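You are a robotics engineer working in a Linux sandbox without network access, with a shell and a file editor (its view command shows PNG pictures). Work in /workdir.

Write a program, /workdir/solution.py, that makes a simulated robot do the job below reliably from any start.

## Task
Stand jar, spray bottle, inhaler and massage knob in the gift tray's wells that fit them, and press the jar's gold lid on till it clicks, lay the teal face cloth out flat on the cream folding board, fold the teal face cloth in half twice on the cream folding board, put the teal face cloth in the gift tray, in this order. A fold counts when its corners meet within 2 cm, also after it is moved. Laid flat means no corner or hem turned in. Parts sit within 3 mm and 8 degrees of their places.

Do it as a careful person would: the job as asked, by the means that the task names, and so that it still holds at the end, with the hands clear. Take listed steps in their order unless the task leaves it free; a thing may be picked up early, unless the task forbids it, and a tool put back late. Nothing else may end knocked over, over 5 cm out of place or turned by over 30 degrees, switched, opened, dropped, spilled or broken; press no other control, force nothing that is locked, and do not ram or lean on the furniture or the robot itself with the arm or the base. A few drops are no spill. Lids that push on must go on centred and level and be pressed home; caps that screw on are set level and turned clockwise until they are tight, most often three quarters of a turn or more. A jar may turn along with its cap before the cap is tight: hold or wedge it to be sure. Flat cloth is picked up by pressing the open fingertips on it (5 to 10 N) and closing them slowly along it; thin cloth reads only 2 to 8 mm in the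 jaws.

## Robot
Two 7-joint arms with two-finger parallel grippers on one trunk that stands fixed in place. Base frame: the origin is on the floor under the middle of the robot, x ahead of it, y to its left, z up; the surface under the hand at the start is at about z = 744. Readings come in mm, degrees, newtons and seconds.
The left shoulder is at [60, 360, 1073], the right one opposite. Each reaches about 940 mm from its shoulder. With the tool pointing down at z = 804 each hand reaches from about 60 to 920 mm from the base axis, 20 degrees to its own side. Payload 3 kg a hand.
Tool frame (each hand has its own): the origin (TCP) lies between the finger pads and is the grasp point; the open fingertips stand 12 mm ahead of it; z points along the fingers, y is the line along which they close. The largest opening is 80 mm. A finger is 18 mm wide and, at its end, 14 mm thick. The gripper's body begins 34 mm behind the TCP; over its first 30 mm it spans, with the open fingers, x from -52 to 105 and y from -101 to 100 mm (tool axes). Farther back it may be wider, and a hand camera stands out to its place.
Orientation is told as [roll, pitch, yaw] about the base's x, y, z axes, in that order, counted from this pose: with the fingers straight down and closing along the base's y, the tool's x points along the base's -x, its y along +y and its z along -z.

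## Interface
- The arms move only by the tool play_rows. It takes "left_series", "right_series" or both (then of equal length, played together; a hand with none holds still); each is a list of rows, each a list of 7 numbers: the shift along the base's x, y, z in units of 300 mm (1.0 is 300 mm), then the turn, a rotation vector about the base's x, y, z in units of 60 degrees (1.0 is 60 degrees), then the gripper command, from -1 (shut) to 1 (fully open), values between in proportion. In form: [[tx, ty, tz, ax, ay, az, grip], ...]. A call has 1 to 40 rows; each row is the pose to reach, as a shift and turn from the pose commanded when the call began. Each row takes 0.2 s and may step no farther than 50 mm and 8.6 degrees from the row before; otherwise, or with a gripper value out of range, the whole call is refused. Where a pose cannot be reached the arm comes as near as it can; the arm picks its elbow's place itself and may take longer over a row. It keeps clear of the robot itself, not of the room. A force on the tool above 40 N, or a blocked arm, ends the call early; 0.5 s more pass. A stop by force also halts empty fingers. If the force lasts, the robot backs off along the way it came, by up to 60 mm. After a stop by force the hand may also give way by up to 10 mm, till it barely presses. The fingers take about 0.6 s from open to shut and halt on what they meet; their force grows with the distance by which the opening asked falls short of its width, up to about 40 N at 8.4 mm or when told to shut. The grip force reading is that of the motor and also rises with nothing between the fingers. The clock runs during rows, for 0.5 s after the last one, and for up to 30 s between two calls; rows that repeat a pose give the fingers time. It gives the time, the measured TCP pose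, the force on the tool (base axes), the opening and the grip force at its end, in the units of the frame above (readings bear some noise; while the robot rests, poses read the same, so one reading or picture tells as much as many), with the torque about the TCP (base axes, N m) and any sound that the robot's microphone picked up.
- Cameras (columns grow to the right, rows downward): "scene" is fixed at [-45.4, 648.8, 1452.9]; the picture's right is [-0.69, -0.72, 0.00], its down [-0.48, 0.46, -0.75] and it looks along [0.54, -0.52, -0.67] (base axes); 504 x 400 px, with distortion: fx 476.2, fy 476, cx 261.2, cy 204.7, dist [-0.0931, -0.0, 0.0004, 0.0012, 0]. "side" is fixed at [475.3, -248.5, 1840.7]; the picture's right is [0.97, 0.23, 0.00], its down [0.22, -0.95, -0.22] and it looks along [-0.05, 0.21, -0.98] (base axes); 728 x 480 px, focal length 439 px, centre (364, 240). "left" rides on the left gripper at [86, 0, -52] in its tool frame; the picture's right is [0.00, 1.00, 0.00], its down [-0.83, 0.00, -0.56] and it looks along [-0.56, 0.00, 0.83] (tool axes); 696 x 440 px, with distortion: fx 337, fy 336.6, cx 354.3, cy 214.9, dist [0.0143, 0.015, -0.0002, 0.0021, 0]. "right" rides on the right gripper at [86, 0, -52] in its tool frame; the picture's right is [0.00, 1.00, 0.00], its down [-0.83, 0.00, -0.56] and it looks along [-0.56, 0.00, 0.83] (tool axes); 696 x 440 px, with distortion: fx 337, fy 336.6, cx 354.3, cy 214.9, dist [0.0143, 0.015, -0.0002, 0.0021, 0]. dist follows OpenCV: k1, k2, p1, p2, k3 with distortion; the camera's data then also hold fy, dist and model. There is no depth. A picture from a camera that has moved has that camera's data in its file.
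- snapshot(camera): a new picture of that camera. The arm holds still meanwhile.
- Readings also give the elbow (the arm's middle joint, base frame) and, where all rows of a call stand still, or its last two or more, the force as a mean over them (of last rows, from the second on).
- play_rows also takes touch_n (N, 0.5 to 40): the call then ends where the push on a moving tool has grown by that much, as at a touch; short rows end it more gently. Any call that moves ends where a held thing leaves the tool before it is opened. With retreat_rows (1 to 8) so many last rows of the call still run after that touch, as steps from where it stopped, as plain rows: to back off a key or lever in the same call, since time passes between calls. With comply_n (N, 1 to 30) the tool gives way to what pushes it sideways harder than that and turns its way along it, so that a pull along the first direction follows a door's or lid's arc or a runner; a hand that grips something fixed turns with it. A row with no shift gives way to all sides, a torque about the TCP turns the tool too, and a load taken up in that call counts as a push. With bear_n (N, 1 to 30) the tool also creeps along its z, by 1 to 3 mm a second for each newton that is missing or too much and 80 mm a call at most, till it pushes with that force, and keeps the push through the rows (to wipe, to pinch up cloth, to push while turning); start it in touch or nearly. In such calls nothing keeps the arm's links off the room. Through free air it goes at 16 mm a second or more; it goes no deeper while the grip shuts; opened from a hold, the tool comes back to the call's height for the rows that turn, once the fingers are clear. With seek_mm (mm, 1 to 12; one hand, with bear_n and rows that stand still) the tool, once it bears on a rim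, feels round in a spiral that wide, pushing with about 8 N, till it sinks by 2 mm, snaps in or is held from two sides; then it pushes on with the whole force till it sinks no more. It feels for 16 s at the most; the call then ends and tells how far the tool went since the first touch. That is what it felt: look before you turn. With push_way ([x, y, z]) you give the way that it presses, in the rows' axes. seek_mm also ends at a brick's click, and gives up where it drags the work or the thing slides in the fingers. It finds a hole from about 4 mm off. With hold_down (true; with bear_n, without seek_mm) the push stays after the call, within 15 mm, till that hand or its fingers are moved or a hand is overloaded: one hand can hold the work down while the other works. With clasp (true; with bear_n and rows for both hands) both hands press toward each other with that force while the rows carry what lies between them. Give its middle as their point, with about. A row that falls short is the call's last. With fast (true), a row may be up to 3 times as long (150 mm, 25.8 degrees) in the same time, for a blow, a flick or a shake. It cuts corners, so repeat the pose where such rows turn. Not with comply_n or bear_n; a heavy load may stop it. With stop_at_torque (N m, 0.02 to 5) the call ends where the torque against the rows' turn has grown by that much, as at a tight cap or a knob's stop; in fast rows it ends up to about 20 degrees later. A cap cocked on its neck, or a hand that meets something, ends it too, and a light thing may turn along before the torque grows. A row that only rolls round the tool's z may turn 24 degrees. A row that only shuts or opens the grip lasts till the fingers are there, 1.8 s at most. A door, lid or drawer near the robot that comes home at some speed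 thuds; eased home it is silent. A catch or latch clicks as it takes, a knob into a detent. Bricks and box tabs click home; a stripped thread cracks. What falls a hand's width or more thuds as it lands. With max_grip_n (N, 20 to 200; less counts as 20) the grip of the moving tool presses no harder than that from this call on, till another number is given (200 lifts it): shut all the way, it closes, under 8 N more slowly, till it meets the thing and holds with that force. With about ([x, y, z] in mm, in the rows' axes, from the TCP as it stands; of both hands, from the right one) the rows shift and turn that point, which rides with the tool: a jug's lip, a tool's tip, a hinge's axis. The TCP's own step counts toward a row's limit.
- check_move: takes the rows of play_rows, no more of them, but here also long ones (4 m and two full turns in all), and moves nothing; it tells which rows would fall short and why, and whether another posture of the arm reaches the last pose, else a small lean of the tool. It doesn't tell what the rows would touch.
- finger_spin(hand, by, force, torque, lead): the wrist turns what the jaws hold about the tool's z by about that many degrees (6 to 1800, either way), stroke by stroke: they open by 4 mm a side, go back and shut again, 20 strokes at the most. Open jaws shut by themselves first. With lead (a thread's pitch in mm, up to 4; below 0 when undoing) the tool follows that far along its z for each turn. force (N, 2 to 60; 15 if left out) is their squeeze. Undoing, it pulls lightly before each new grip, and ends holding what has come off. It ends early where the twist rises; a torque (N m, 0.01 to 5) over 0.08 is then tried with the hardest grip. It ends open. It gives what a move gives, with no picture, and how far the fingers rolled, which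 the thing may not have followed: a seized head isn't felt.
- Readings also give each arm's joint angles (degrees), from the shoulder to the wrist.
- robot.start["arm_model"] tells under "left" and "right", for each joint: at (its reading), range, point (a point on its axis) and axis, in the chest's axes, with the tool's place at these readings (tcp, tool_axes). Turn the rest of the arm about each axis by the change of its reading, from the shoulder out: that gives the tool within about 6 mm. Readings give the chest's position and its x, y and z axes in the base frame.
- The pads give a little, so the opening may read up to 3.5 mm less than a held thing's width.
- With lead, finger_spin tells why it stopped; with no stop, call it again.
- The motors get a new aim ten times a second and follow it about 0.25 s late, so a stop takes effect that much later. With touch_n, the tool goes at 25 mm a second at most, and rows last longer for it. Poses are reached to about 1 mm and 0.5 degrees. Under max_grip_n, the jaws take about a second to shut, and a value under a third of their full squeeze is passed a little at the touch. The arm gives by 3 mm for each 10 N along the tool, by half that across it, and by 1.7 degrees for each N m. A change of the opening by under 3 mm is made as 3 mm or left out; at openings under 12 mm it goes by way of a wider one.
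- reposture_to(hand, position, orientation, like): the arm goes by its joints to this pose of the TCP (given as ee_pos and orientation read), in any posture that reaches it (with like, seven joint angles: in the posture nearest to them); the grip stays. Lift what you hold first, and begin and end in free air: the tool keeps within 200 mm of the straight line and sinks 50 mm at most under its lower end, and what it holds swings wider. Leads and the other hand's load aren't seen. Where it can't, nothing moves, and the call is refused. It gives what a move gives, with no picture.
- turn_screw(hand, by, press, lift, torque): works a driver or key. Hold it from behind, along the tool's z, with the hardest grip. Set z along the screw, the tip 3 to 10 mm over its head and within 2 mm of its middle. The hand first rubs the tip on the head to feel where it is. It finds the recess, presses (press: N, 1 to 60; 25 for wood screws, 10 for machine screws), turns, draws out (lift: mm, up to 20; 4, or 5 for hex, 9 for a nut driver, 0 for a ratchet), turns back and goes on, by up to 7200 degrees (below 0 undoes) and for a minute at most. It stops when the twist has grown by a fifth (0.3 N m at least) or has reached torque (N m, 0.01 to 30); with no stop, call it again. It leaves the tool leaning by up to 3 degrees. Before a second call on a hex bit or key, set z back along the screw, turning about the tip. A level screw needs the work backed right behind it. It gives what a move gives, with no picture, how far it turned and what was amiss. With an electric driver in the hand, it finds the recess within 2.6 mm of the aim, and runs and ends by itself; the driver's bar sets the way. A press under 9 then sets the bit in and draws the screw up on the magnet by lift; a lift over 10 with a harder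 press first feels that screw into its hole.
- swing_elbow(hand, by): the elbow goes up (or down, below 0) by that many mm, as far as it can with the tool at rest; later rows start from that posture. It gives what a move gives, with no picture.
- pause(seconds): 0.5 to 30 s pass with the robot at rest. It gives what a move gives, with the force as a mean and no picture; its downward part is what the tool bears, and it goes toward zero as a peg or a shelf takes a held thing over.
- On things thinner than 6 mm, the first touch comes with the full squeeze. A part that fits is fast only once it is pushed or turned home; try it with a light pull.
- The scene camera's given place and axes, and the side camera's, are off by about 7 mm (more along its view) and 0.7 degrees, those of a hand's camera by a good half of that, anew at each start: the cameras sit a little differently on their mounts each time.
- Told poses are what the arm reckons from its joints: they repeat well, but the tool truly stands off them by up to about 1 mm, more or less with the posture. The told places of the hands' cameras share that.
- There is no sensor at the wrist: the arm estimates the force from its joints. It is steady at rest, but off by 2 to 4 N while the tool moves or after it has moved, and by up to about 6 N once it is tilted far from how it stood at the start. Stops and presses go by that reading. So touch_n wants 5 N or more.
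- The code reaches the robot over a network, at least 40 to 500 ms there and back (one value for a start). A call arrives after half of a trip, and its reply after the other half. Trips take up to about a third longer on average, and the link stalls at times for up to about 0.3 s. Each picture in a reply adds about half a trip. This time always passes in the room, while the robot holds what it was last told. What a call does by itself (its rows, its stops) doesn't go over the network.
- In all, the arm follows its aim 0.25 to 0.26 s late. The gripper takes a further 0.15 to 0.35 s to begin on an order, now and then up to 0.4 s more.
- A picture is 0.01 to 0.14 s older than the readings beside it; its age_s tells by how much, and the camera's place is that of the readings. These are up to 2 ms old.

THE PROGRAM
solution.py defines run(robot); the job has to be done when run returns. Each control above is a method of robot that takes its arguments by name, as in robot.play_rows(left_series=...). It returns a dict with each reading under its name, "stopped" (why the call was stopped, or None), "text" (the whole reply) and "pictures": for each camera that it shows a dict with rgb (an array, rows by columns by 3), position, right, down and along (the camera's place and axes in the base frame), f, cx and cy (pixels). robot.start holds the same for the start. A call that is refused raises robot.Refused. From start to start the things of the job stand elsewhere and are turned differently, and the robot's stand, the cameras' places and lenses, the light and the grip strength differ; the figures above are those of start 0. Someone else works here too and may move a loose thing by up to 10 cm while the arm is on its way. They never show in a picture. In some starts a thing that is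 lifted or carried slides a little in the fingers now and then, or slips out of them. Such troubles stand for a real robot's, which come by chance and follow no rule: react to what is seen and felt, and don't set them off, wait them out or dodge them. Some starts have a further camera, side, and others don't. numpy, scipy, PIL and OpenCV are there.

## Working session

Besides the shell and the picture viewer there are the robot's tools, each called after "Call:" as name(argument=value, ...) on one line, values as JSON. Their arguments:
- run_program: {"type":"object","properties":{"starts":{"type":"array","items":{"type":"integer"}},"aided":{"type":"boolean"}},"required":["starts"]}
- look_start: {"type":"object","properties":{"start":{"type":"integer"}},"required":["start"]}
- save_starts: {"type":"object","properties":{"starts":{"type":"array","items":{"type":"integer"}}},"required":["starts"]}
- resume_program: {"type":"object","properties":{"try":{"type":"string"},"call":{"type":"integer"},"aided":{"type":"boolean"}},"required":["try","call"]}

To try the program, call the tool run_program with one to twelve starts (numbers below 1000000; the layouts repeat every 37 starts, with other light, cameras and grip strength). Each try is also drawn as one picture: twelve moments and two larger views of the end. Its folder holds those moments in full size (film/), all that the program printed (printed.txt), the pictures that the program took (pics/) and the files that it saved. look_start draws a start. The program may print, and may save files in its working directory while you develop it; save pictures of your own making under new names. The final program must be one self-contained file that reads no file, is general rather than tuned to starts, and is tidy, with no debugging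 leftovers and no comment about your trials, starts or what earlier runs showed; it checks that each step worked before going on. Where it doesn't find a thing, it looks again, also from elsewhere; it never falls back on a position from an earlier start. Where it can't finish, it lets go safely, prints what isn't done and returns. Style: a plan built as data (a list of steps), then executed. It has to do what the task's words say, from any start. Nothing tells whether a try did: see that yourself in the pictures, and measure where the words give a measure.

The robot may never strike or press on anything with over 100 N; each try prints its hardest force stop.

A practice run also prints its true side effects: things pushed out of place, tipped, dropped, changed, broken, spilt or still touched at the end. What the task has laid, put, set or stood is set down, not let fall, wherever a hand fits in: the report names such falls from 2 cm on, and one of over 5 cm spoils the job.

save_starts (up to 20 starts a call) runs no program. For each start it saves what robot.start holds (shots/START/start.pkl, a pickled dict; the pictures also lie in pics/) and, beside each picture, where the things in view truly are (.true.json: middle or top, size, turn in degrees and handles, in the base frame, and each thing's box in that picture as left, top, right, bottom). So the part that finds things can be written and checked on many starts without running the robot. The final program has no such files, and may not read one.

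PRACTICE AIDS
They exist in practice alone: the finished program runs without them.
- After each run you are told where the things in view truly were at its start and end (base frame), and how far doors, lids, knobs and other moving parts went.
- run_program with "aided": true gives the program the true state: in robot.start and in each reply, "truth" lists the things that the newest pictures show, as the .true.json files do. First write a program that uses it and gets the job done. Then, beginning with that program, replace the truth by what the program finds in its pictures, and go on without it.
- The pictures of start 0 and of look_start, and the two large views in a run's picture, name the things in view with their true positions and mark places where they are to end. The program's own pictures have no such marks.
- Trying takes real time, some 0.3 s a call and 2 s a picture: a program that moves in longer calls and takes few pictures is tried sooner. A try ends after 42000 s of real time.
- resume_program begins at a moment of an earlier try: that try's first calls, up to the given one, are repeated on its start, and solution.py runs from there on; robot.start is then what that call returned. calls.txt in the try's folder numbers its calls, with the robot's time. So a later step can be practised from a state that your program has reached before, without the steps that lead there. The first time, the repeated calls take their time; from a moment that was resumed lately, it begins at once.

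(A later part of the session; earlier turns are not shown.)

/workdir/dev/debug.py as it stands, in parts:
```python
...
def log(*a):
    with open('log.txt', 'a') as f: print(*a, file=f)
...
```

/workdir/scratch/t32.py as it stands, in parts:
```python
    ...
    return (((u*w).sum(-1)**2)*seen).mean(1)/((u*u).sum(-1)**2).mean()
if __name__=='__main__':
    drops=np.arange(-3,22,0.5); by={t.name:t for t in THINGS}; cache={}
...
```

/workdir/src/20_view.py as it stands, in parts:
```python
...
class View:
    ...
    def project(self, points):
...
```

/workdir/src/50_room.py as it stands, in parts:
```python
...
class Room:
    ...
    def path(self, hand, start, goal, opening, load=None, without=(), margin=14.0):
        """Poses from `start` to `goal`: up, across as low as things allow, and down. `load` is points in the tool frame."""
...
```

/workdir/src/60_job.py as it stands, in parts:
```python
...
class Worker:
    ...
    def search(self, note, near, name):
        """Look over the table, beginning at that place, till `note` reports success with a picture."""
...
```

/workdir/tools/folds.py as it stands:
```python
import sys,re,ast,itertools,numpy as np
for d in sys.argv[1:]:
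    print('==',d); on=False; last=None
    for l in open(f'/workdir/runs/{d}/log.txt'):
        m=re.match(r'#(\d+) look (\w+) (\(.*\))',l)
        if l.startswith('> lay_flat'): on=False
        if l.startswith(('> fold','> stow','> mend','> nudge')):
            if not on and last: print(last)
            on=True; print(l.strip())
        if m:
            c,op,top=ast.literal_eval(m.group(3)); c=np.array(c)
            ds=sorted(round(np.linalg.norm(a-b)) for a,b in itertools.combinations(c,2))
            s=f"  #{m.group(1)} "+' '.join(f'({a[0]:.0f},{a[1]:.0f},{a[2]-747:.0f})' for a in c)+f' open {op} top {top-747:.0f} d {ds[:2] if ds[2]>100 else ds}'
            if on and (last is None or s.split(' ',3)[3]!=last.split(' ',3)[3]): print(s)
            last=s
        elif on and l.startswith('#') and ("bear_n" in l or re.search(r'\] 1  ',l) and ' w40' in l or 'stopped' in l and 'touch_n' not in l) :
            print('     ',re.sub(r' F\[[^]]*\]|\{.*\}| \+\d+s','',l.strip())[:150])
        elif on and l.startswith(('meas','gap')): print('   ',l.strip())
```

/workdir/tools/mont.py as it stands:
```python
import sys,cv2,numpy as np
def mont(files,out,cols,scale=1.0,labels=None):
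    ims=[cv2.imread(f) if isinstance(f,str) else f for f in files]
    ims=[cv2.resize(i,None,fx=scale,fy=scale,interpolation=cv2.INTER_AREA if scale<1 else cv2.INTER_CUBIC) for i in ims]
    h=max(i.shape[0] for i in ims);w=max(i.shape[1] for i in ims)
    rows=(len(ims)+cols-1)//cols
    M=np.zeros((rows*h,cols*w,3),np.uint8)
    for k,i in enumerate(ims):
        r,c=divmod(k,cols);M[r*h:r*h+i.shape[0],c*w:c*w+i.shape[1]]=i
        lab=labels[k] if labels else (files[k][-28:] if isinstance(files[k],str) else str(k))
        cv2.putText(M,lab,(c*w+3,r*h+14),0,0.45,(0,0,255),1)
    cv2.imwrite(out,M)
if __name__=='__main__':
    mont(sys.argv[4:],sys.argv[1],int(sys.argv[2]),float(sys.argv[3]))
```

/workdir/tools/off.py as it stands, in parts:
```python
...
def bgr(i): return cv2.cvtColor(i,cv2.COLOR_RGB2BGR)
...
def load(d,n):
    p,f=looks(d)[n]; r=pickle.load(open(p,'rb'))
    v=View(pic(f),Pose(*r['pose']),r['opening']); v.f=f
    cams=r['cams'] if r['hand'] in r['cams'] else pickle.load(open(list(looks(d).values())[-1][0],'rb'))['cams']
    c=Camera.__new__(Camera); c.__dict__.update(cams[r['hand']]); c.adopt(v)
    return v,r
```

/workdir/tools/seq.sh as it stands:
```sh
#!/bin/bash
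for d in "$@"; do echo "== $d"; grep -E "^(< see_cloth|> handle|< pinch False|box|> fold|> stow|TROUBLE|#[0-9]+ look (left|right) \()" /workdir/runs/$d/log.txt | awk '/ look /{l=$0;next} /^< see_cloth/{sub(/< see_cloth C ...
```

```bash
cd /workdir; python3 tools/folds.py 023_start2 023_start5 023_start7 023_start9 023_start12 023_start14 | cut -c1-140 | grep -v "^      #"
```

```text
== 023_start2
  #191 (658,195,0) (648,-99,8) (353,-97,1) (365,202,0) open 1.0 top 8 d [293, 294]
> fold_once
  #201 (653,194,0) (632,-104,8) (603,-99,16) (612,192,18) open 0.49 top 28 d [30, 45]
  #202 (653,194,0) (632,-104,8) (603,-98,16) (612,192,18) open 0.49 top 28 d [31, 45]
  #209 (651,195,0) (634,-104,4) (640,-100,14) (606,187,27) open 0.5 top 28 d [12, 53]
> fold_again
  #216 (637,-49,33) (637,-90,2) (644,-86,9) (642,-58,42) open 0.25 top 53 d [11, 14, 43, 45, 51, 51]
  #221 (640,-86,22) (637,-90,0) (645,-85,6) (643,-103,14) open 0.27 top 36 d [11, 17, 19, 20, 20, 23]
> stow
  #233 (548,-356,49) (540,-365,20) (548,-362,41) (547,-373,39) open 0.23 top 54 d [10, 11, 20, 22, 23, 31]
  #239 (553,-388,23) (553,-391,0) (555,-391,6) (561,-405,9) open 0.27 top 31 d [6, 16, 17, 18, 23, 23]
  #374 (359,-105,0) (654,-95,4) (653,194,0) (357,194,3) open 1.0 top 5 d [289, 295]
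> fold_once
  #384 (608,-99,12) (643,-98,4) (641,198,0) (596,192,7) open 0.5 top 33 d [36, 46]
  #385 (608,-99,12) (643,-98,4) (641,198,0) (596,192,8) open 0.5 top 33 d [36, 46]
  #392 (648,-94,13) (644,-96,4) (624,201,0) (578,188,19) open 0.5 top 29 d [10, 51]
> fold_again
  #399 (650,-89,13) (646,-91,4) (636,-38,17) (600,-51,44) open 0.25 top 62 d [10, 47, 53, 55, 70, 73]
  #404 (653,-73,11) (649,-74,4) (642,-29,48) (604,-78,20) open 0.26 top 59 d [8, 48, 50, 59, 63, 68]
> stow
  #416 (548,-364,32) (545,-363,17) (546,-348,51) (508,-374,61) open 0.2 top 64 d [15, 25, 37, 47, 50, 59]
  #422 (549,-409,4) (543,-411,0) (566,-358,23) (515,-403,26) open 0.24 top 53 d [7, 39, 41, 57, 62, 68]
== 023_start5
  #259 (568,207,5) (556,-90,0) (854,-98,3) (861,193,6) open 1.0 top 6 d [291, 293]
> fold_once
  #269 (825,196,12) (817,-98,10) (845,-101,3) (854,195,5) open 0.52 top 26 d [29, 30]
  #277 (848,196,15) (831,-98,16) (834,-102,3) (853,194,4) open 0.51 top 16 d [12, 14]
> fold_again
  #284 (826,-44,50) (834,-95,16) (837,-99,3) (826,-35,37) open 0.26 top 62 d [14, 16, 62, 64, 73, 73]
  #289 (838,-89,19) (842,-81,8) (841,-84,0) (843,-74,21) open 0.26 top 31 d [9, 14, 15, 16, 20, 23]
> stow
  #301 (699,-358,38) (700,-358,29) (697,-358,19) (705,-353,51) open 0.22 top 55 d [9, 10, 15, 19, 23, 33]
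  #307 (690,-398,11) (688,-397,6) (686,-399,0) (699,-383,19) open 0.25 top 32 d [5, 7, 12, 19, 22, 28]
== 023_start7
  #179 (750,-20,10) (749,274,6) (453,273,0) (457,-26,0) open 0.99 top 10 d [293, 294]
> fold_once
  #189 (737,-24,9) (737,275,6) (703,273,10) (707,-20,14) open 0.51 top 27 d [31, 34]
  #197 (739,-24,5) (737,275,4) (739,273,16) (741,-20,16) open 0.51 top 16 d [12, 12]
> fold_again
  #204 (745,-15,5) (735,31,19) (740,27,37) (747,-11,15) open 0.25 top 46 d [11, 19, 44, 44, 49, 53]
  #209 (749,-3,2) (740,0,25) (742,-15,15) (752,0,10) open 0.26 top 43 d [9, 18, 19, 19, 19, 25]
> stow
  #221 (751,-160,28) (731,-170,59) (750,-166,23) (753,-158,35) open 0.2 top 59 d [8, 8, 15, 35, 38, 41]
  #227 (762,-153,0) (765,-161,35) (767,-163,3) (761,-149,11) open 0.24 top 37 d [12, 12, 17, 27, 32, 36]
  #326 (454,-19,0) (461,279,0) (754,274,0) (746,-20,10) open 1.0 top 10 d [292, 293]
> fold_once
  #336 (715,-20,12) (719,273,13) (745,275,0) (737,-22,10) open 0.51 top 26 d [22, 29]
  #344 (738,-20,16) (742,272,18) (745,275,0) (738,-23,9) open 0.52 top 18 d [8, 18]
> fold_again
  #351 (738,-24,15) (736,30,32) (785,196,3) (738,-26,9) open 0.36 top 32 d [6, 57, 61, 175, 225, 227]
  #356 (737,-23,14) (730,-16,15) (786,198,2) (737,-26,8) open 0.37 top 35 d [7, 10, 14, 222, 227, 229]
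  #474 (749,-46,0) (455,-40,0) (455,254,4) (749,246,10) open 0.99 top 10 d [292, 294]
> fold_once
  #484 (741,-44,0) (700,-40,17) (705,248,14) (733,250,10) open 0.5 top 25 d [28, 45]
  #492 (741,-44,0) (738,-43,12) (740,247,12) (736,251,6) open 0.51 top 23 d [8, 12]
> fold_again
  #499 (745,-38,0) (742,-37,10) (736,9,28) (729,19,26) open 0.25 top 56 d [10, 12, 50, 55, 60, 65]
  #504 (746,-22,0) (745,-22,6) (737,-35,19) (727,36,40) open 0.27 top 50 d [6, 20, 25, 70, 73, 75]
> stow
  #516 (753,-164,18) (748,-160,31) (749,-167,24) (725,-169,17) open 0.21 top 58 d [8, 10, 14, 25, 28, 28]
  #522 (767,-149,0) (766,-154,7) (775,-164,7) (763,-163,21) open 0.25 top 43 d [9, 13, 17, 18, 18, 26]
== 023_start9
  #188 (704,231,0) (692,-61,9) (398,-53,9) (410,244,2) open 1.0 top 9 d [292, 294]
> fold_once
  #198 (693,233,0) (677,-64,9) (649,-59,17) (661,231,8) open 0.49 top 32 d [30, 33]
  #206 (694,234,0) (679,-65,5) (684,-61,13) (700,229,18) open 0.51 top 18 d [10, 20]
> fold_again
  #213 (676,-18,21) (685,-54,3) (691,-52,9) (681,-8,34) open 0.24 top 44 d [9, 17, 39, 41, 52, 56]
  #218 (676,-59,23) (686,-52,1) (692,-49,6) (679,-72,13) open 0.26 top 33 d [8, 17, 24, 25, 25, 27]
> stow
  #230 (559,-288,54) (568,-298,17) (576,-295,40) (568,-298,23) open 0.24 top 54 d [6, 19, 23, 25, 34, 39]
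  #236 (570,-320,23) (584,-321,0) (586,-320,10) (573,-334,10) open 0.26 top 26 d [10, 19, 19, 20, 21, 27]
  #377 (411,246,5) (401,-53,4) (696,-60,3) (705,233,3) open 1.0 top 6 d [293, 294]
> fold_once
  #387 (670,233,13) (660,-58,14) (687,-62,3) (696,236,2) open 0.51 top 30 d [28, 29]
  #388 (670,233,13) (660,-58,14) (687,-62,3) (696,236,2) open 0.51 top 29 d [28, 29]
  #395 (694,232,17) (685,-59,14) (686,-62,3) (697,236,0) open 0.52 top 17 d [11, 18]
> fold_again
  #402 (682,-13,34) (689,-48,10) (689,-51,2) (678,1,27) open 0.25 top 44 d [9, 16, 43, 50, 53, 59]
  #407 (683,-47,19) (691,-36,7) (691,-39,1) (686,-35,24) open 0.25 top 34 d [7, 13, 18, 18, 21, 24]
> stow
  #419 (567,-297,28) (573,-295,30) (573,-297,18) (569,-289,57) open 0.23 top 57 d [7, 12, 12, 28, 30, 40]
  #425 (569,-336,11) (574,-330,6) (576,-331,0) (572,-321,22) open 0.26 top 29 d [6, 9, 14, 18, 19, 24]
== 023_start12
  #234 (809,316,2) (515,320,0) (508,22,1) (806,26,5) open 1.0 top 6 d [290, 294]
> fold_once
  #244 (803,319,3) (773,316,11) (772,26,10) (796,22,5) open 0.51 top 27 d [25, 31]
  #252 (804,317,2) (793,314,20) (785,24,18) (784,20,4) open 0.51 top 20 d [15, 21]
> fold_again
  #259 (791,78,19) (782,79,19) (790,21,14) (787,18,3) open 0.25 top 50 d [9, 12, 57, 59, 62, 63]
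  #264 (794,43,33) (779,26,22) (796,37,12) (794,34,2) open 0.26 top 47 d [11, 22, 23, 25, 26, 32]
> stow
  #276 (780,-189,29) (771,-201,16) (781,-191,13) (773,-200,1) open 0.2 top 51 d [14, 15, 16, 17, 20, 31]
  #282 (788,-199,14) (780,-216,7) (785,-202,4) (779,-211,0) open 0.23 top 38 d [9, 11, 12, 15, 20, 21]
== 023_start14
  #140 (426,461,5) (413,164,0) (707,156,2) (718,448,0) open 1.0 top 5 d [292, 292]
> fold_once
  #150 (674,449,19) (666,161,12) (694,152,2) (710,450,0) open 0.5 top 28 d [31, 41]
  #158 (716,446,5) (686,154,17) (679,150,0) (713,447,0) open 0.51 top 17 d [6, 19]
> fold_again
  #165 (716,450,5) (702,411,13) (698,172,18) (713,450,0) open 0.38 top 30 d [6, 42, 43, 239, 279, 279]
  #170 (716,450,4) (699,416,15) (695,167,18) (713,450,0) open 0.39 top 33 d [5, 40, 40, 249, 284, 284]
  #250 (711,450,2) (701,159,9) (406,161,0) (416,460,3) open 1.0 top 9 d [291, 295]
> fold_once
  #260 (707,449,3) (688,152,10) (669,160,11) (677,452,9) open 0.5 top 29 d [21, 31]
  #271 (707,449,2) (685,152,7) (690,157,17) (707,449,14) open 0.51 top 17 d [12, 12]
> fold_again
  #278 (711,439,1) (677,387,32) (690,397,38) (711,439,11) open 0.26 top 70 d [10, 17, 54, 60, 66, 69]
  #283 (711,435,1) (698,428,20) (703,439,17) (713,435,10) open 0.26 top 38 d [9, 12, 13, 18, 19, 24]
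> stow
  #294 (592,63,16) (584,52,56) (589,63,39) (596,69,33) open 0.22 top 56 d [11, 18, 21, 23, 31, 42]
  #299 (594,106,0) (584,87,19) (583,102,12) (593,106,7) open 0.26 top 37 d [7, 12, 17, 17, 24, 29]
  #532 (697,453,4) (708,158,0) (415,148,6) (401,447,0) open 1.0 top 6 d [293, 295]
> fold_once
  #542 (681,458,4) (701,159,0) (658,159,4) (652,448,12) open 0.5 top 32 d [32, 43]
  #543 (681,458,3) (701,159,0) (658,159,4) (652,448,12) open 0.5 top 31 d [32, 43]
  #550 (684,455,1) (683,155,1) (642,162,25) (691,448,18) open 0.49 top 29 d [20, 48]
> fold_again
  #557 (687,445,0) (669,382,29) (682,391,33) (695,438,15) open 0.25 top 70 d [16, 18, 52, 63, 63, 72]
  #562 (688,437,0) (682,421,21) (687,434,19) (696,431,13) open 0.26 top 35 d [11, 14, 16, 19, 19, 27]
> stow
  #573 (590,69,9) (584,52,55) (589,61,37) (599,62,29) open 0.23 top 56 d [13, 21, 23, 29, 32, 49]
  #578 (584,109,0) (581,86,22) (581,102,14) (592,107,6) open 0.26 top 27 d [10, 14, 16, 18, 29, 32]
```

```bash
cd /workdir; python3 tools/folds.py 023_start16 023_start21 023_start24 023_start28 023_start3 023_start26 | cut -c1-140 | grep -v "^      #"
```

```text
== 023_start16
  #158 (657,156,0) (361,150,5) (356,448,6) (647,449,12) open 1.0 top 12 d [291, 293]
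> fold_once
  #168 (654,154,0) (621,156,14) (616,448,15) (641,451,11) open 0.51 top 27 d [25, 36]
  #176 (654,154,0) (644,159,14) (640,446,13) (643,452,9) open 0.52 top 21 d [8, 18]
> fold_again
  #183 (638,387,23) (631,396,37) (641,441,12) (643,446,8) open 0.26 top 57 d [7, 18, 52, 55, 59, 61]
  #188 (644,437,26) (633,451,17) (642,439,10) (645,445,6) open 0.27 top 42 d [8, 16, 17, 17, 20, 22]
> stow
  #199 (610,43,55) (597,52,37) (606,51,31) (610,51,26) open 0.23 top 56 d [6, 11, 17, 24, 26, 30]
  #204 (616,75,24) (601,92,12) (608,87,7) (608,93,2) open 0.26 top 34 d [8, 10, 12, 22, 26, 30]
  #285 (361,455,1) (361,157,2) (654,157,0) (655,451,0) open 1.0 top 5 d [293, 294]
> fold_once
  #295 (611,452,18) (610,160,11) (643,156,0) (643,455,0) open 0.5 top 27 d [35, 37]
  #296 (611,452,18) (611,160,11) (643,156,0) (643,455,0) open 0.5 top 28 d [34, 37]
  #303 (653,451,0) (647,159,18) (644,156,0) (643,456,0) open 0.51 top 18 d [11, 18]
> fold_again
  #310 (660,441,3) (645,397,33) (642,401,20) (648,444,0) open 0.26 top 43 d [13, 14, 47, 48, 55, 58]
  #315 (660,430,0) (649,444,15) (645,428,23) (649,434,0) open 0.26 top 43 d [12, 18, 18, 23, 24, 28]
> stow
  #326 (612,57,38) (603,56,26) (601,38,50) (604,56,19) open 0.22 top 54 d [7, 15, 21, 25, 30, 36]
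  #331 (618,90,6) (604,99,11) (606,79,26) (608,94,0) open 0.26 top 52 d [12, 13, 17, 25, 26, 30]
== 023_start21
  #169 (660,60,0) (363,51,2) (358,349,8) (653,352,7) open 1.0 top 8 d [292, 295]
> fold_once
  #182 (651,60,0) (623,58,12) (618,352,14) (643,354,7) open 0.51 top 26 d [26, 31]
  #190 (651,59,0) (646,59,16) (644,352,11) (643,355,5) open 0.52 top 23 d [7, 17]
> fold_again
  #197 (641,300,22) (637,298,26) (648,347,9) (646,352,3) open 0.26 top 52 d [6, 8, 49, 53, 56, 59]
  #202 (643,341,23) (635,361,14) (648,347,8) (647,352,3) open 0.26 top 39 d [7, 17, 19, 20, 23, 23]
> stow
  #213 (603,-81,54) (601,-58,22) (614,-61,28) (601,-55,13) open 0.22 top 55 d [9, 15, 21, 35, 39, 49]
  #218 (619,-44,26) (609,-19,9) (617,-27,5) (615,-22,0) open 0.26 top 37 d [7, 11, 12, 27, 32, 34]
  #294 (359,353,2) (362,54,3) (656,59,0) (654,351,0) open 1.0 top 5 d [292, 294]
> fold_once
  #307 (610,353,13) (612,62,14) (645,57,0) (640,354,0) open 0.52 top 28 d [33, 36]
  #308 (610,353,14) (612,62,15) (645,57,0) (640,354,0) open 0.52 top 28 d [33, 37]
  #315 (636,353,16) (647,63,16) (645,57,0) (640,355,0) open 0.52 top 16 d [17, 17]
> fold_again
  #322 (643,346,12) (640,308,35) (637,302,22) (647,345,0) open 0.26 top 49 d [13, 15, 45, 46, 49, 51]
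  #327 (647,330,8) (643,336,20) (642,323,24) (651,329,0) open 0.26 top 44 d [9, 14, 14, 18, 23, 26]
> stow
  #338 (609,-64,30) (604,-64,38) (602,-72,55) (612,-64,24) open 0.22 top 56 d [7, 9, 16, 19, 27, 34]
  #343 (619,-29,6) (611,-24,12) (610,-40,23) (623,-30,0) open 0.25 top 46 d [7, 11, 18, 19, 22, 28]
== 023_start24
  #182 (456,356,5) (455,58,0) (751,59,4) (750,354,6) open 1.0 top 7 d [294, 295]
> fold_once
  #192 (705,350,18) (707,62,12) (739,58,3) (738,357,6) open 0.51 top 25 d [33, 36]
  #193 (705,350,18) (708,62,12) (740,58,3) (738,357,6) open 0.51 top 25 d [33, 36]
  #200 (742,353,10) (737,62,17) (739,58,3) (739,357,3) open 0.51 top 17 d [9, 15]
> fold_again
  #207 (745,344,9) (729,308,37) (720,288,23) (742,348,2) open 0.26 top 72 d [9, 26, 48, 55, 63, 67]
  #212 (745,343,8) (732,348,12) (733,332,24) (742,347,1) open 0.27 top 27 d [9, 14, 15, 20, 23, 29]
> stow
  #223 (655,-36,30) (642,-40,38) (643,-54,56) (646,-32,25) open 0.22 top 57 d [11, 16, 16, 23, 34, 38]
  #228 (654,-3,4) (639,1,10) (648,-17,24) (647,0,0) open 0.25 top 40 d [9, 13, 17, 25, 25, 29]
  #435 (747,55,9) (778,347,4) (490,381,0) (456,83,0) open 1.0 top 9 d [290, 292]
> fold_once
  #445 (735,53,8) (772,348,4) (736,353,12) (706,60,15) open 0.51 top 29 d [31, 37]
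  #453 (738,54,6) (758,351,5) (752,352,17) (736,58,17) open 0.51 top 17 d [12, 13]
> fold_again
  #460 (758,78,18) (758,352,5) (753,353,15) (743,317,12) open 0.39 top 30 d [11, 37, 39, 240, 274, 275]
  #465 (755,74,18) (758,352,5) (753,353,16) (738,321,11) open 0.4 top 30 d [12, 36, 37, 248, 278, 279]
  #566 (755,60,7) (749,352,9) (454,350,0) (466,51,0) open 0.99 top 9 d [289, 292]
> fold_once
  #576 (751,62,7) (737,358,8) (716,353,13) (721,60,10) open 0.52 top 28 d [22, 30]
  #584 (743,60,7) (738,358,6) (740,352,18) (735,60,17) open 0.51 top 18 d [13, 14]
> fold_again
  #591 (723,286,29) (742,345,6) (744,339,18) (723,292,36) open 0.26 top 67 d [9, 14, 55, 58, 64, 66]
  #596 (735,336,18) (742,345,5) (745,339,16) (730,354,11) open 0.27 top 32 d [11, 13, 16, 17, 20, 22]
> stow
  #607 (646,-54,49) (646,-29,23) (652,-37,41) (639,-37,26) open 0.23 top 52 d [11, 20, 20, 21, 29, 36]
  #612 (648,-16,19) (655,-5,0) (658,-7,10) (640,2,8) open 0.26 top 30 d [11, 16, 18, 20, 23, 23]
== 023_start28
  #264 (453,192,4) (457,-106,0) (753,-100,6) (747,195,8) open 1.0 top 8 d [294, 295]
> fold_once
  #274 (701,195,10) (709,-100,12) (741,-104,6) (738,194,8) open 0.51 top 25 d [33, 37]
  #275 (701,195,10) (708,-100,12) (741,-104,6) (738,194,8) open 0.51 top 25 d [34, 37]
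  #282 (739,194,10) (740,-98,16) (740,-104,5) (739,195,4) open 0.51 top 16 d [6, 13]
> fold_again
  #289 (740,-51,27) (749,-86,15) (748,-92,5) (740,-51,19) open 0.25 top 45 d [8, 12, 36, 38, 44, 47]
  #294 (742,-85,19) (753,-71,12) (752,-76,3) (743,-72,26) open 0.26 top 30 d [10, 15, 17, 19, 21, 25]
> stow
  #306 (625,-340,26) (633,-335,40) (632,-338,22) (627,-329,56) open 0.23 top 57 d [8, 17, 18, 18, 32, 36]
  #312 (632,-375,23) (638,-368,19) (635,-372,0) (635,-357,33) open 0.25 top 37 d [10, 18, 20, 21, 23, 36]
  #446 (763,192,0) (751,-101,7) (456,-92,0) (470,207,4) open 1.0 top 9 d [293, 293]
> fold_once
  #456 (756,193,0) (738,-104,6) (707,-100,12) (715,193,11) open 0.5 top 21 d [32, 42]
  #464 (756,193,0) (739,-105,1) (748,-103,12) (760,192,9) open 0.51 top 17 d [10, 14]
> fold_again
  #471 (744,-56,19) (746,-97,1) (754,-96,13) (747,-52,32) open 0.26 top 45 d [14, 14, 42, 45, 48, 55]
  #476 (747,-74,24) (751,-83,0) (760,-80,9) (749,-90,18) open 0.26 top 42 d [13, 17, 17, 19, 21, 26]
> stow
  #491 (624,-333,56) (625,-339,19) (634,-338,23) (624,-341,19) open 0.22 top 57 d [2, 10, 11, 35, 37, 38]
  #497 (626,-360,28) (626,-373,0) (635,-366,7) (628,-375,7) open 0.26 top 31 d [8, 11, 13, 24, 26, 31]
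== 023_start3
  #201 (505,243,0) (795,230,13) (789,-59,11) (498,-55,3) open 0.99 top 13 d [289, 291]
> fold_once
  #211 (755,231,11) (781,232,15) (776,-64,9) (750,-59,14) open 0.5 top 27 d [26, 27]
  #212 (755,231,11) (781,231,15) (776,-64,9) (750,-59,13) open 0.5 top 27 d [26, 27]
  #219 (784,230,20) (784,232,12) (777,-65,6) (782,-60,16) open 0.51 top 22 d [8, 12]
> fold_again
== 023_start26
  #372 (806,402,8) (510,400,1) (515,102,0) (812,109,0) open 1.0 top 8 d [293, 296]
> fold_once
  #382 (797,404,9) (771,401,12) (784,109,22) (804,107,0) open 0.5 top 34 d [26, 30]
  #390 (797,404,8) (793,400,21) (805,110,17) (804,106,0) open 0.51 top 21 d [14, 17]
> fold_again
```

```bash
cd /workdir; python3 - <<'E'
import pickle,glob
r=pickle.load(open('runs/023_start9/v236.pkl','rb'))
for t in r['truth']:
    if 'cloth' in t['name'] or 'tray' in t['name']: print(t)
print(r['extra'],r['tray'])
E
grep -n "meas params" runs/023_start*/log.txt | cut -c1-80
```

```text
{'name': 'brown gift tray', 'centre': [538.0, -249.0, 755.0], 'size': [206.0, 268.0, 30.0], 'yaw': -88.0, 'tilt': 0, 'foot_top_z': [740.0, 770.0]}
{'name': 'teal face cloth', 'centre': [502.0, -259.0, 756.0], 'corners': [[419.0, -198.0, 756.0], [444.0, -342.0, 748.0], [586.0, -320.0, 757.0], [566.0, -183.0, 758.0]], 'top_z': 773.0, 'own_corners': [[570.0, -320.0, 770.0], [584.0, -321.0, 747.0], [586.0, -320.0, 757.0], [573.0, -334.0, 757.0]], 'lies_open': 0.26}
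{'name': 'gift tray', 'top': [506.0, -250.0, 744.0], 'size': [196.0, 194.0], 'yaw': -88.0}
{'free_side': array([-0.05719857, -0.99836282])} (array([ 537.34586432, -247.96436921]), np.float64(-88.3159326558903))
runs/023_start12/log.txt:429:meas params 32.0 30.0 32.0
runs/023_start14/log.txt:276:meas params 40.0 45.0 32.0
runs/023_start14/log.txt:462:meas params 32.0 60.0 32.0
runs/023_start14/log.txt:921:meas params 40.0 60.0 22.0
runs/023_start16/log.txt:303:meas params 32.0 60.0 22.0
runs/023_start16/log.txt:524:meas params 40.0 45.0 22.0
runs/023_start2/log.txt:348:meas params 40.0 60.0 32.0
runs/023_start2/log.txt:651:meas params 40.0 30.0 32.0
runs/023_start21/log.txt:319:meas params 32.0 45.0 32.0
runs/023_start21/log.txt:537:meas params 40.0 30.0 22.0
runs/023_start24/log.txt:346:meas params 40.0 60.0 32.0
runs/023_start24/log.txt:753:meas params 40.0 45.0 22.0
runs/023_start24/log.txt:972:meas params 32.0 60.0 32.0
runs/023_start26/log.txt:639:meas params 32.0 45.0 22.0
runs/023_start28/log.txt:478:meas params 40.0 30.0 22.0
runs/023_start28/log.txt:781:meas params 40.0 30.0 32.0
runs/023_start3/log.txt:366:meas params 40.0 30.0 32.0
runs/023_start5/log.txt:465:meas params 32.0 45.0 22.0
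runs/023_start7/log.txt:340:meas params 40.0 30.0 32.0
runs/023_start7/log.txt:590:meas params 32.0 60.0 22.0
runs/023_start7/log.txt:834:meas params 40.0 45.0 32.0
runs/023_start9/log.txt:395:meas params 40.0 45.0 22.0
runs/023_start9/log.txt:715:meas params 32.0 45.0 22.0
```

```bash
cd /workdir; cat > tools/offs.py <<'E'
"""offs.py runs... : corner offsets in the cloth's frame (u = first fold's way, v = second fold's way) from the bottom corner's starting place"""
import sys,re,ast,itertools,numpy as np
np.set_printoptions(precision=0,suppress=True,linewidth=220)
def cycles(d):
    out=[]; last=None; cur=None; stage=None; hand=''
    for l in open(f'/workdir/runs/{d}/log.txt'):
        m=re.match(r'#(\d+) look (\w+) (\(.*\))',l)
        if m: last=np.array(ast.literal_eval(m.group(3))[0]); n=int(m.group(1))
        if l.startswith('meas params'): par=l.split()[2:]
        if l.startswith('> fold_once'): cur=dict(run=d,flat=last,par=locals().get('par')); out.append(cur); stage='f1'
        if l.startswith('> fold_again'): stage='f2'
        if l.startswith('> stow'): stage='st'
        if l.startswith('> lay_flat'): stage=None
        if stage and cur is not None:
            if l.startswith('> handle'): cur[stage+'h']=re.search(r'H\((\d+|inf),(\w?)',l).group(2)
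            if l.startswith('> release'): cur[stage+'r']=None
            if l.startswith('< release') : pass
            if m and cur.get(stage+'r',0) is None: cur[stage+'r']=last
            if l.startswith('< see_cloth'): cur[stage]=last; cur[stage+'n']=n
    return out
def analyse(c):
    if 'f2' not in c: return None
    F=c['flat'][:,:2]; far=np.argsort(-F[:,0])[:2]; near=np.argsort(-F[:,0])[2:]
    mid=c['f2'][:,:2]; 
    c1=min(far,key=lambda k:np.linalg.norm(F[k]-np.median(mid,0))); c4=[k for k in far if k!=c1][0]
    c2=min(near,key=lambda k:abs(F[k,1]-F[c1,1])); c3=[k for k in near if k!=c2][0]
    u=F[c1]-F[c2]+F[c4]-F[c3]; u/=np.linalg.norm(u); v=np.array([-u[1],u[0]]); v*=np.sign(v@(F[c1]-F[c4]))
    A=np.array([u,v]); o=[c1,c2,c3,c4]; c['o']=o; c['A']=A
    r={}
    r['f1']=np.array([(c['f1'][k,:2]-F[b])@A.T for k,b in zip(o,(c1,c1,c4,c4))])
    r['f2']=(c['f2'][o,:2]-c['f1'][c1,:2])@A.T; r['z2']=c['f2'][o,2]-747
    if c.get('f2r') is not None: r['f2r']=(c['f2r'][o,:2]-c['f1'][c1,:2])@A.T
    if 'st' in c: r['zs']=c['st'][o,2]-747
    return r
def spread(P): return max(np.linalg.norm(a[:2]-b[:2]) for a,b in itertools.combinations(P,2))
def f(P): return ' '.join(f'({a[0]:3.0f},{a[1]:3.0f})' for a in P)
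if __name__=='__main__':
  import pickle
  for d in sys.argv[1:]:
    for c in cycles(d):
        r=analyse(c)
        if not r: continue
        s=f"{d[-7:].replace('start',''):>4} {'/'.join(p[:-2] if p.endswith('.0') else p for p in c['par'] or [])} {c['f2h']}{int(np.sign(c['A'][1,1])):+d} F1 {f(r['f1'])} F2 {f(r['f2'])} {spread(c['f2']):3.0f}"
        if 'st' in c:
            rec=pickle.load(open(f"/workdir/runs/{d}/v{c['stn']:03d}.pkl",'rb')); T={t['name']:t for t in rec['truth']}
            yaw=np.radians(T['brown gift tray']['yaw']); e=np.array([[np.cos(yaw),np.sin(yaw)],[-np.sin(yaw),np.cos(yaw)]])
            P=c['st'][c['o'],:2]; dg=(P.mean(0)-np.array(T['teal face cloth']['centre'][:2]))@e.T
            a,b=e[0]*np.sign(dg[0]),e[1]*np.sign(dg[1]); A=np.array([a,b])
            if np.sign(np.linalg.det(A))!=np.sign(np.linalg.det(c['A'])): A=A[::-1]
            s+=f" ST {f((P[1:]-P[0])@A.T)} {spread(P):3.0f} z{r['zs']}"
        print(s)
E
python3 tools/offs.py $(ls runs | grep ^023_)
```

```text
  12 32/30/32 l-1 F1 (-22,  6) (-21,  2) (-16,  2) ( -5, -1) F2 ( 10,-14) ( 12,-17) ( -5, -6) ( 10,-23)  23 ST (  7, -8) (  0,  5) ( 11,-11)  19 z[ 0.  4.  7. 14.]
  14 40/45/32 l+1 F1 ( -5, -1) ( -2, -2) (-21, -3) (-28, -7) F2 ( -0,  3) (  3,  3) (-13,-31) ( -8,-280) 284
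  14 32/60/32 l+1 F1 ( -4, -1) ( -4, -1) (-11, -2) (-16, -7) F2 (  4,-14) (  6,-14) ( -4,-10) ( -9,-21)  17 ST ( -1,  0) (-11, -3) (-11,-18)  21 z[ 0.  7. 12. 19.]
  14 40/60/22 l+1 F1 (-13,  2) ( -6, -5) (-66,  6) (-25, -2) F2 (  4,-18) ( 11,-24) (  2,-21) ( -3,-34)  17 ST (  8, -2) ( -3, -7) ( -4,-23)  24 z[ 0.  6. 14. 22.]
  16 32/60/22 l+1 F1 ( -4,  3) ( -7, -3) (-13,  3) ( -3, -2) F2 (  2, -7) ( -1,-13) (-10, -1) (  1,-15)  18 ST (  0, -6) ( -7, -1) (  9,-18)  23 z[ 2.  7. 12. 24.]
  16 40/45/22 l+1 F1 (-12,  5) ( -2, -0) ( -7,  2) (-10, -1) F2 (  6,-22) ( 17,-26) (  6,-12) (  2,-28)  18 ST ( 10, -3) ( -4,  5) ( -1,-15)  20 z[ 0.  6. 11. 26.]
  _2 40/60/32 l-1 F1 (-14,  5) ( -8,  1) (-52,  9) ( -7,  0) F2 (  3,-14) ( 11,-19) (  9, -1) (  6,-18)  18 ST (  2,  0) (  7, 15) (  0, -3)  19 z[ 0.  6.  9. 23.]
  _2 40/30/32 l-1 F1 (-10,  1) ( -6, -1) (-75,  5) (-29, -7) F2 (  5,-22) (  9,-23) (-40,-19) ( -1,-67)  62 ST (  6, -1) (-27,-10) ( 28,-51)  68 z[ 0.  4. 26. 23.]
  21 32/45/32 l+1 F1 (-10,  3) ( -9,  0) (-14, -1) ( -9, -1) F2 (  4, -3) (  5, -8) ( -8,  6) ( -0,-14)  22 ST (  3, -5) ( -6,  2) (  7,-21)  27 z[ 0.  5.  9. 26.]
  21 40/30/22 l+1 F1 (-14,  4) (-18,  2) ( -9,  4) (-11, -2) F2 ( 11,-26) (  7,-25) (  3,-19) (  2,-32)  13 ST ( -4,  0) (-13,  4) (-11,-12)  16 z[ 0.  6. 12. 23.]
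  24 40/60/32 l+1 F1 (-11,  3) ( -8, -1) (-14,  3) (-12, -1) F2 (  3,-10) (  6,-14) ( -7, -9) ( -6,-25)  17 ST (  7, -3) ( -8,  1) (  1,-17)  20 z[ 0.  4. 10. 24.]
  24 40/45/22 l+1 F1 (-20,  2) (-26,  2) (-11,  2) ( -9, -2) F2 ( -0,  1) ( -5,  1) (-17,-32) ( 27,-276) 279
  24 32/60/32 l+1 F1 (-11,  6) ( -9,  0) (-20,  0) (-12,  0) F2 (  4,-13) (  7,-19) ( -8, -4) ( -3,-22)  21 ST (  3, -2) (-15,  7) ( -7,-11)  20 z[ 0. 10.  8. 19.]
  28 40/30/22 l-1 F1 (-13,  4) (-13, -2) ( -8,  1) ( -8, -0) F2 ( 12,-28) ( 14,-33) (  2,-19) (  3,-32)  18 ST (  3, -4) ( -3,  3) (  1,-15)  18 z[ 0. 19. 23. 33.]
  28 40/30/32 l-1 F1 (-12,  4) ( -3,  2) ( -3,  0) ( -7, -1) F2 ( 11,-22) ( 20,-26) (  9,-15) (  7,-31)  16 ST (  9, -6) (  2,  2) (  1,-13)  15 z[ 0.  7.  7. 28.]
  _5 32/45/22 l-1 F1 (-20,  5) (-23,  1) (-13, -3) ( -8, -1) F2 (  6,-18) (  7,-21) (  4,-13) (  8,-28)  16 ST (  2, -2) (  4, -2) ( 10,-18)  21 z[ 0.  6. 11. 19.]
  _7 40/30/32 l-1 F1 (-11,  4) ( -9, -0) (-10,  1) (-12, -1) F2 ( 10,-21) ( 13,-24) (  3, -9) (  1,-24)  18 ST (  4, -2) ( -9,  7) ( -7,  5)  15 z[ 0. 11.  3. 35.]
  _7 32/60/22 l-1 F1 ( -8,  3) ( -8,  0) (-12,  2) ( -9, -1) F2 ( -1,  3) ( -1,  0) ( -8, -7) ( 46,-221) 229
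  _7 40/45/32 l-1 F1 ( -8, -2) (-11, -3) ( -9, -1) (-13, -5) F2 (  4,-22) (  3,-22) ( -4, -9) (-16,-80)  72 ST ( -5,  0) (-13, 11) (-15, -1)  17 z[ 0.  7.  7. 21.]
  _9 40/45/22 l-1 F1 (-13,  4) ( -8,  0) ( -4,  2) (-10, -3) F2 (  7,-13) ( 12,-16) (  0,  7) ( -3, -6)  26 ST (  2, -1) (-11, 13) (-14, -1)  19 z[ 0. 10. 10. 23.]
  _9 32/45/22 l-1 F1 (-10,  2) (-11, -1) (-11,  1) ( -8, -3) F2 (  4,-23) (  4,-26) ( -4,-15) ( -1,-27)  14 ST ( -2, -1) ( -7,  5) ( -4,-10)  15 z[ 0.  6. 11. 22.]
```

```bash
cd /workdir; cat > scratch/t40.py <<'E'
import sys; sys.path.insert(0,'/workdir/tools')
from off import *
ims=[];labs=[]
mark=sys.argv[1]=='1'
for d in sys.argv[2:]:
    d='/workdir/runs/'+d; last=None
    for l in open(d+'/log.txt'):
        m=re.match(r'#(\d+) look (left|right)',l)
        if m: last=int(m.group(1))
        if l.startswith('close look'):
            v,r=load(d,last); T=[t for t in r['truth'] if t['name']=='teal face cloth'][0]; C=np.array(T['own_corners'],float)
            c=v.project(np.median(C,0)); x,y=np.clip(np.round(c).astype(int),(60,60),(636,380))
            im=cv2.resize(bgr(v.rgb)[y-60:y+60,x-60:x+60],None,fx=3,fy=3,interpolation=cv2.INTER_CUBIC)
            if mark:
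                for k,p in enumerate(v.project(C[np.argsort(C[:,2])])):
                    q=((p-(x-60,y-60)+.5)*3).astype(int); cv2.circle(im,tuple(q.tolist()),3,[(0,0,255),(0,160,255),(0,255,255),(255,0,255)][k],-1)
            ims.append(im); labs.append(f"{d.split('start')[1]} #{last}")
mont(ims,'/workdir/scratch/m.png',4,1.0,labs)
E
python3 scratch/t40.py 1 023_start2 023_start9 023_start16 023_start21
```

```text
(no output)
```

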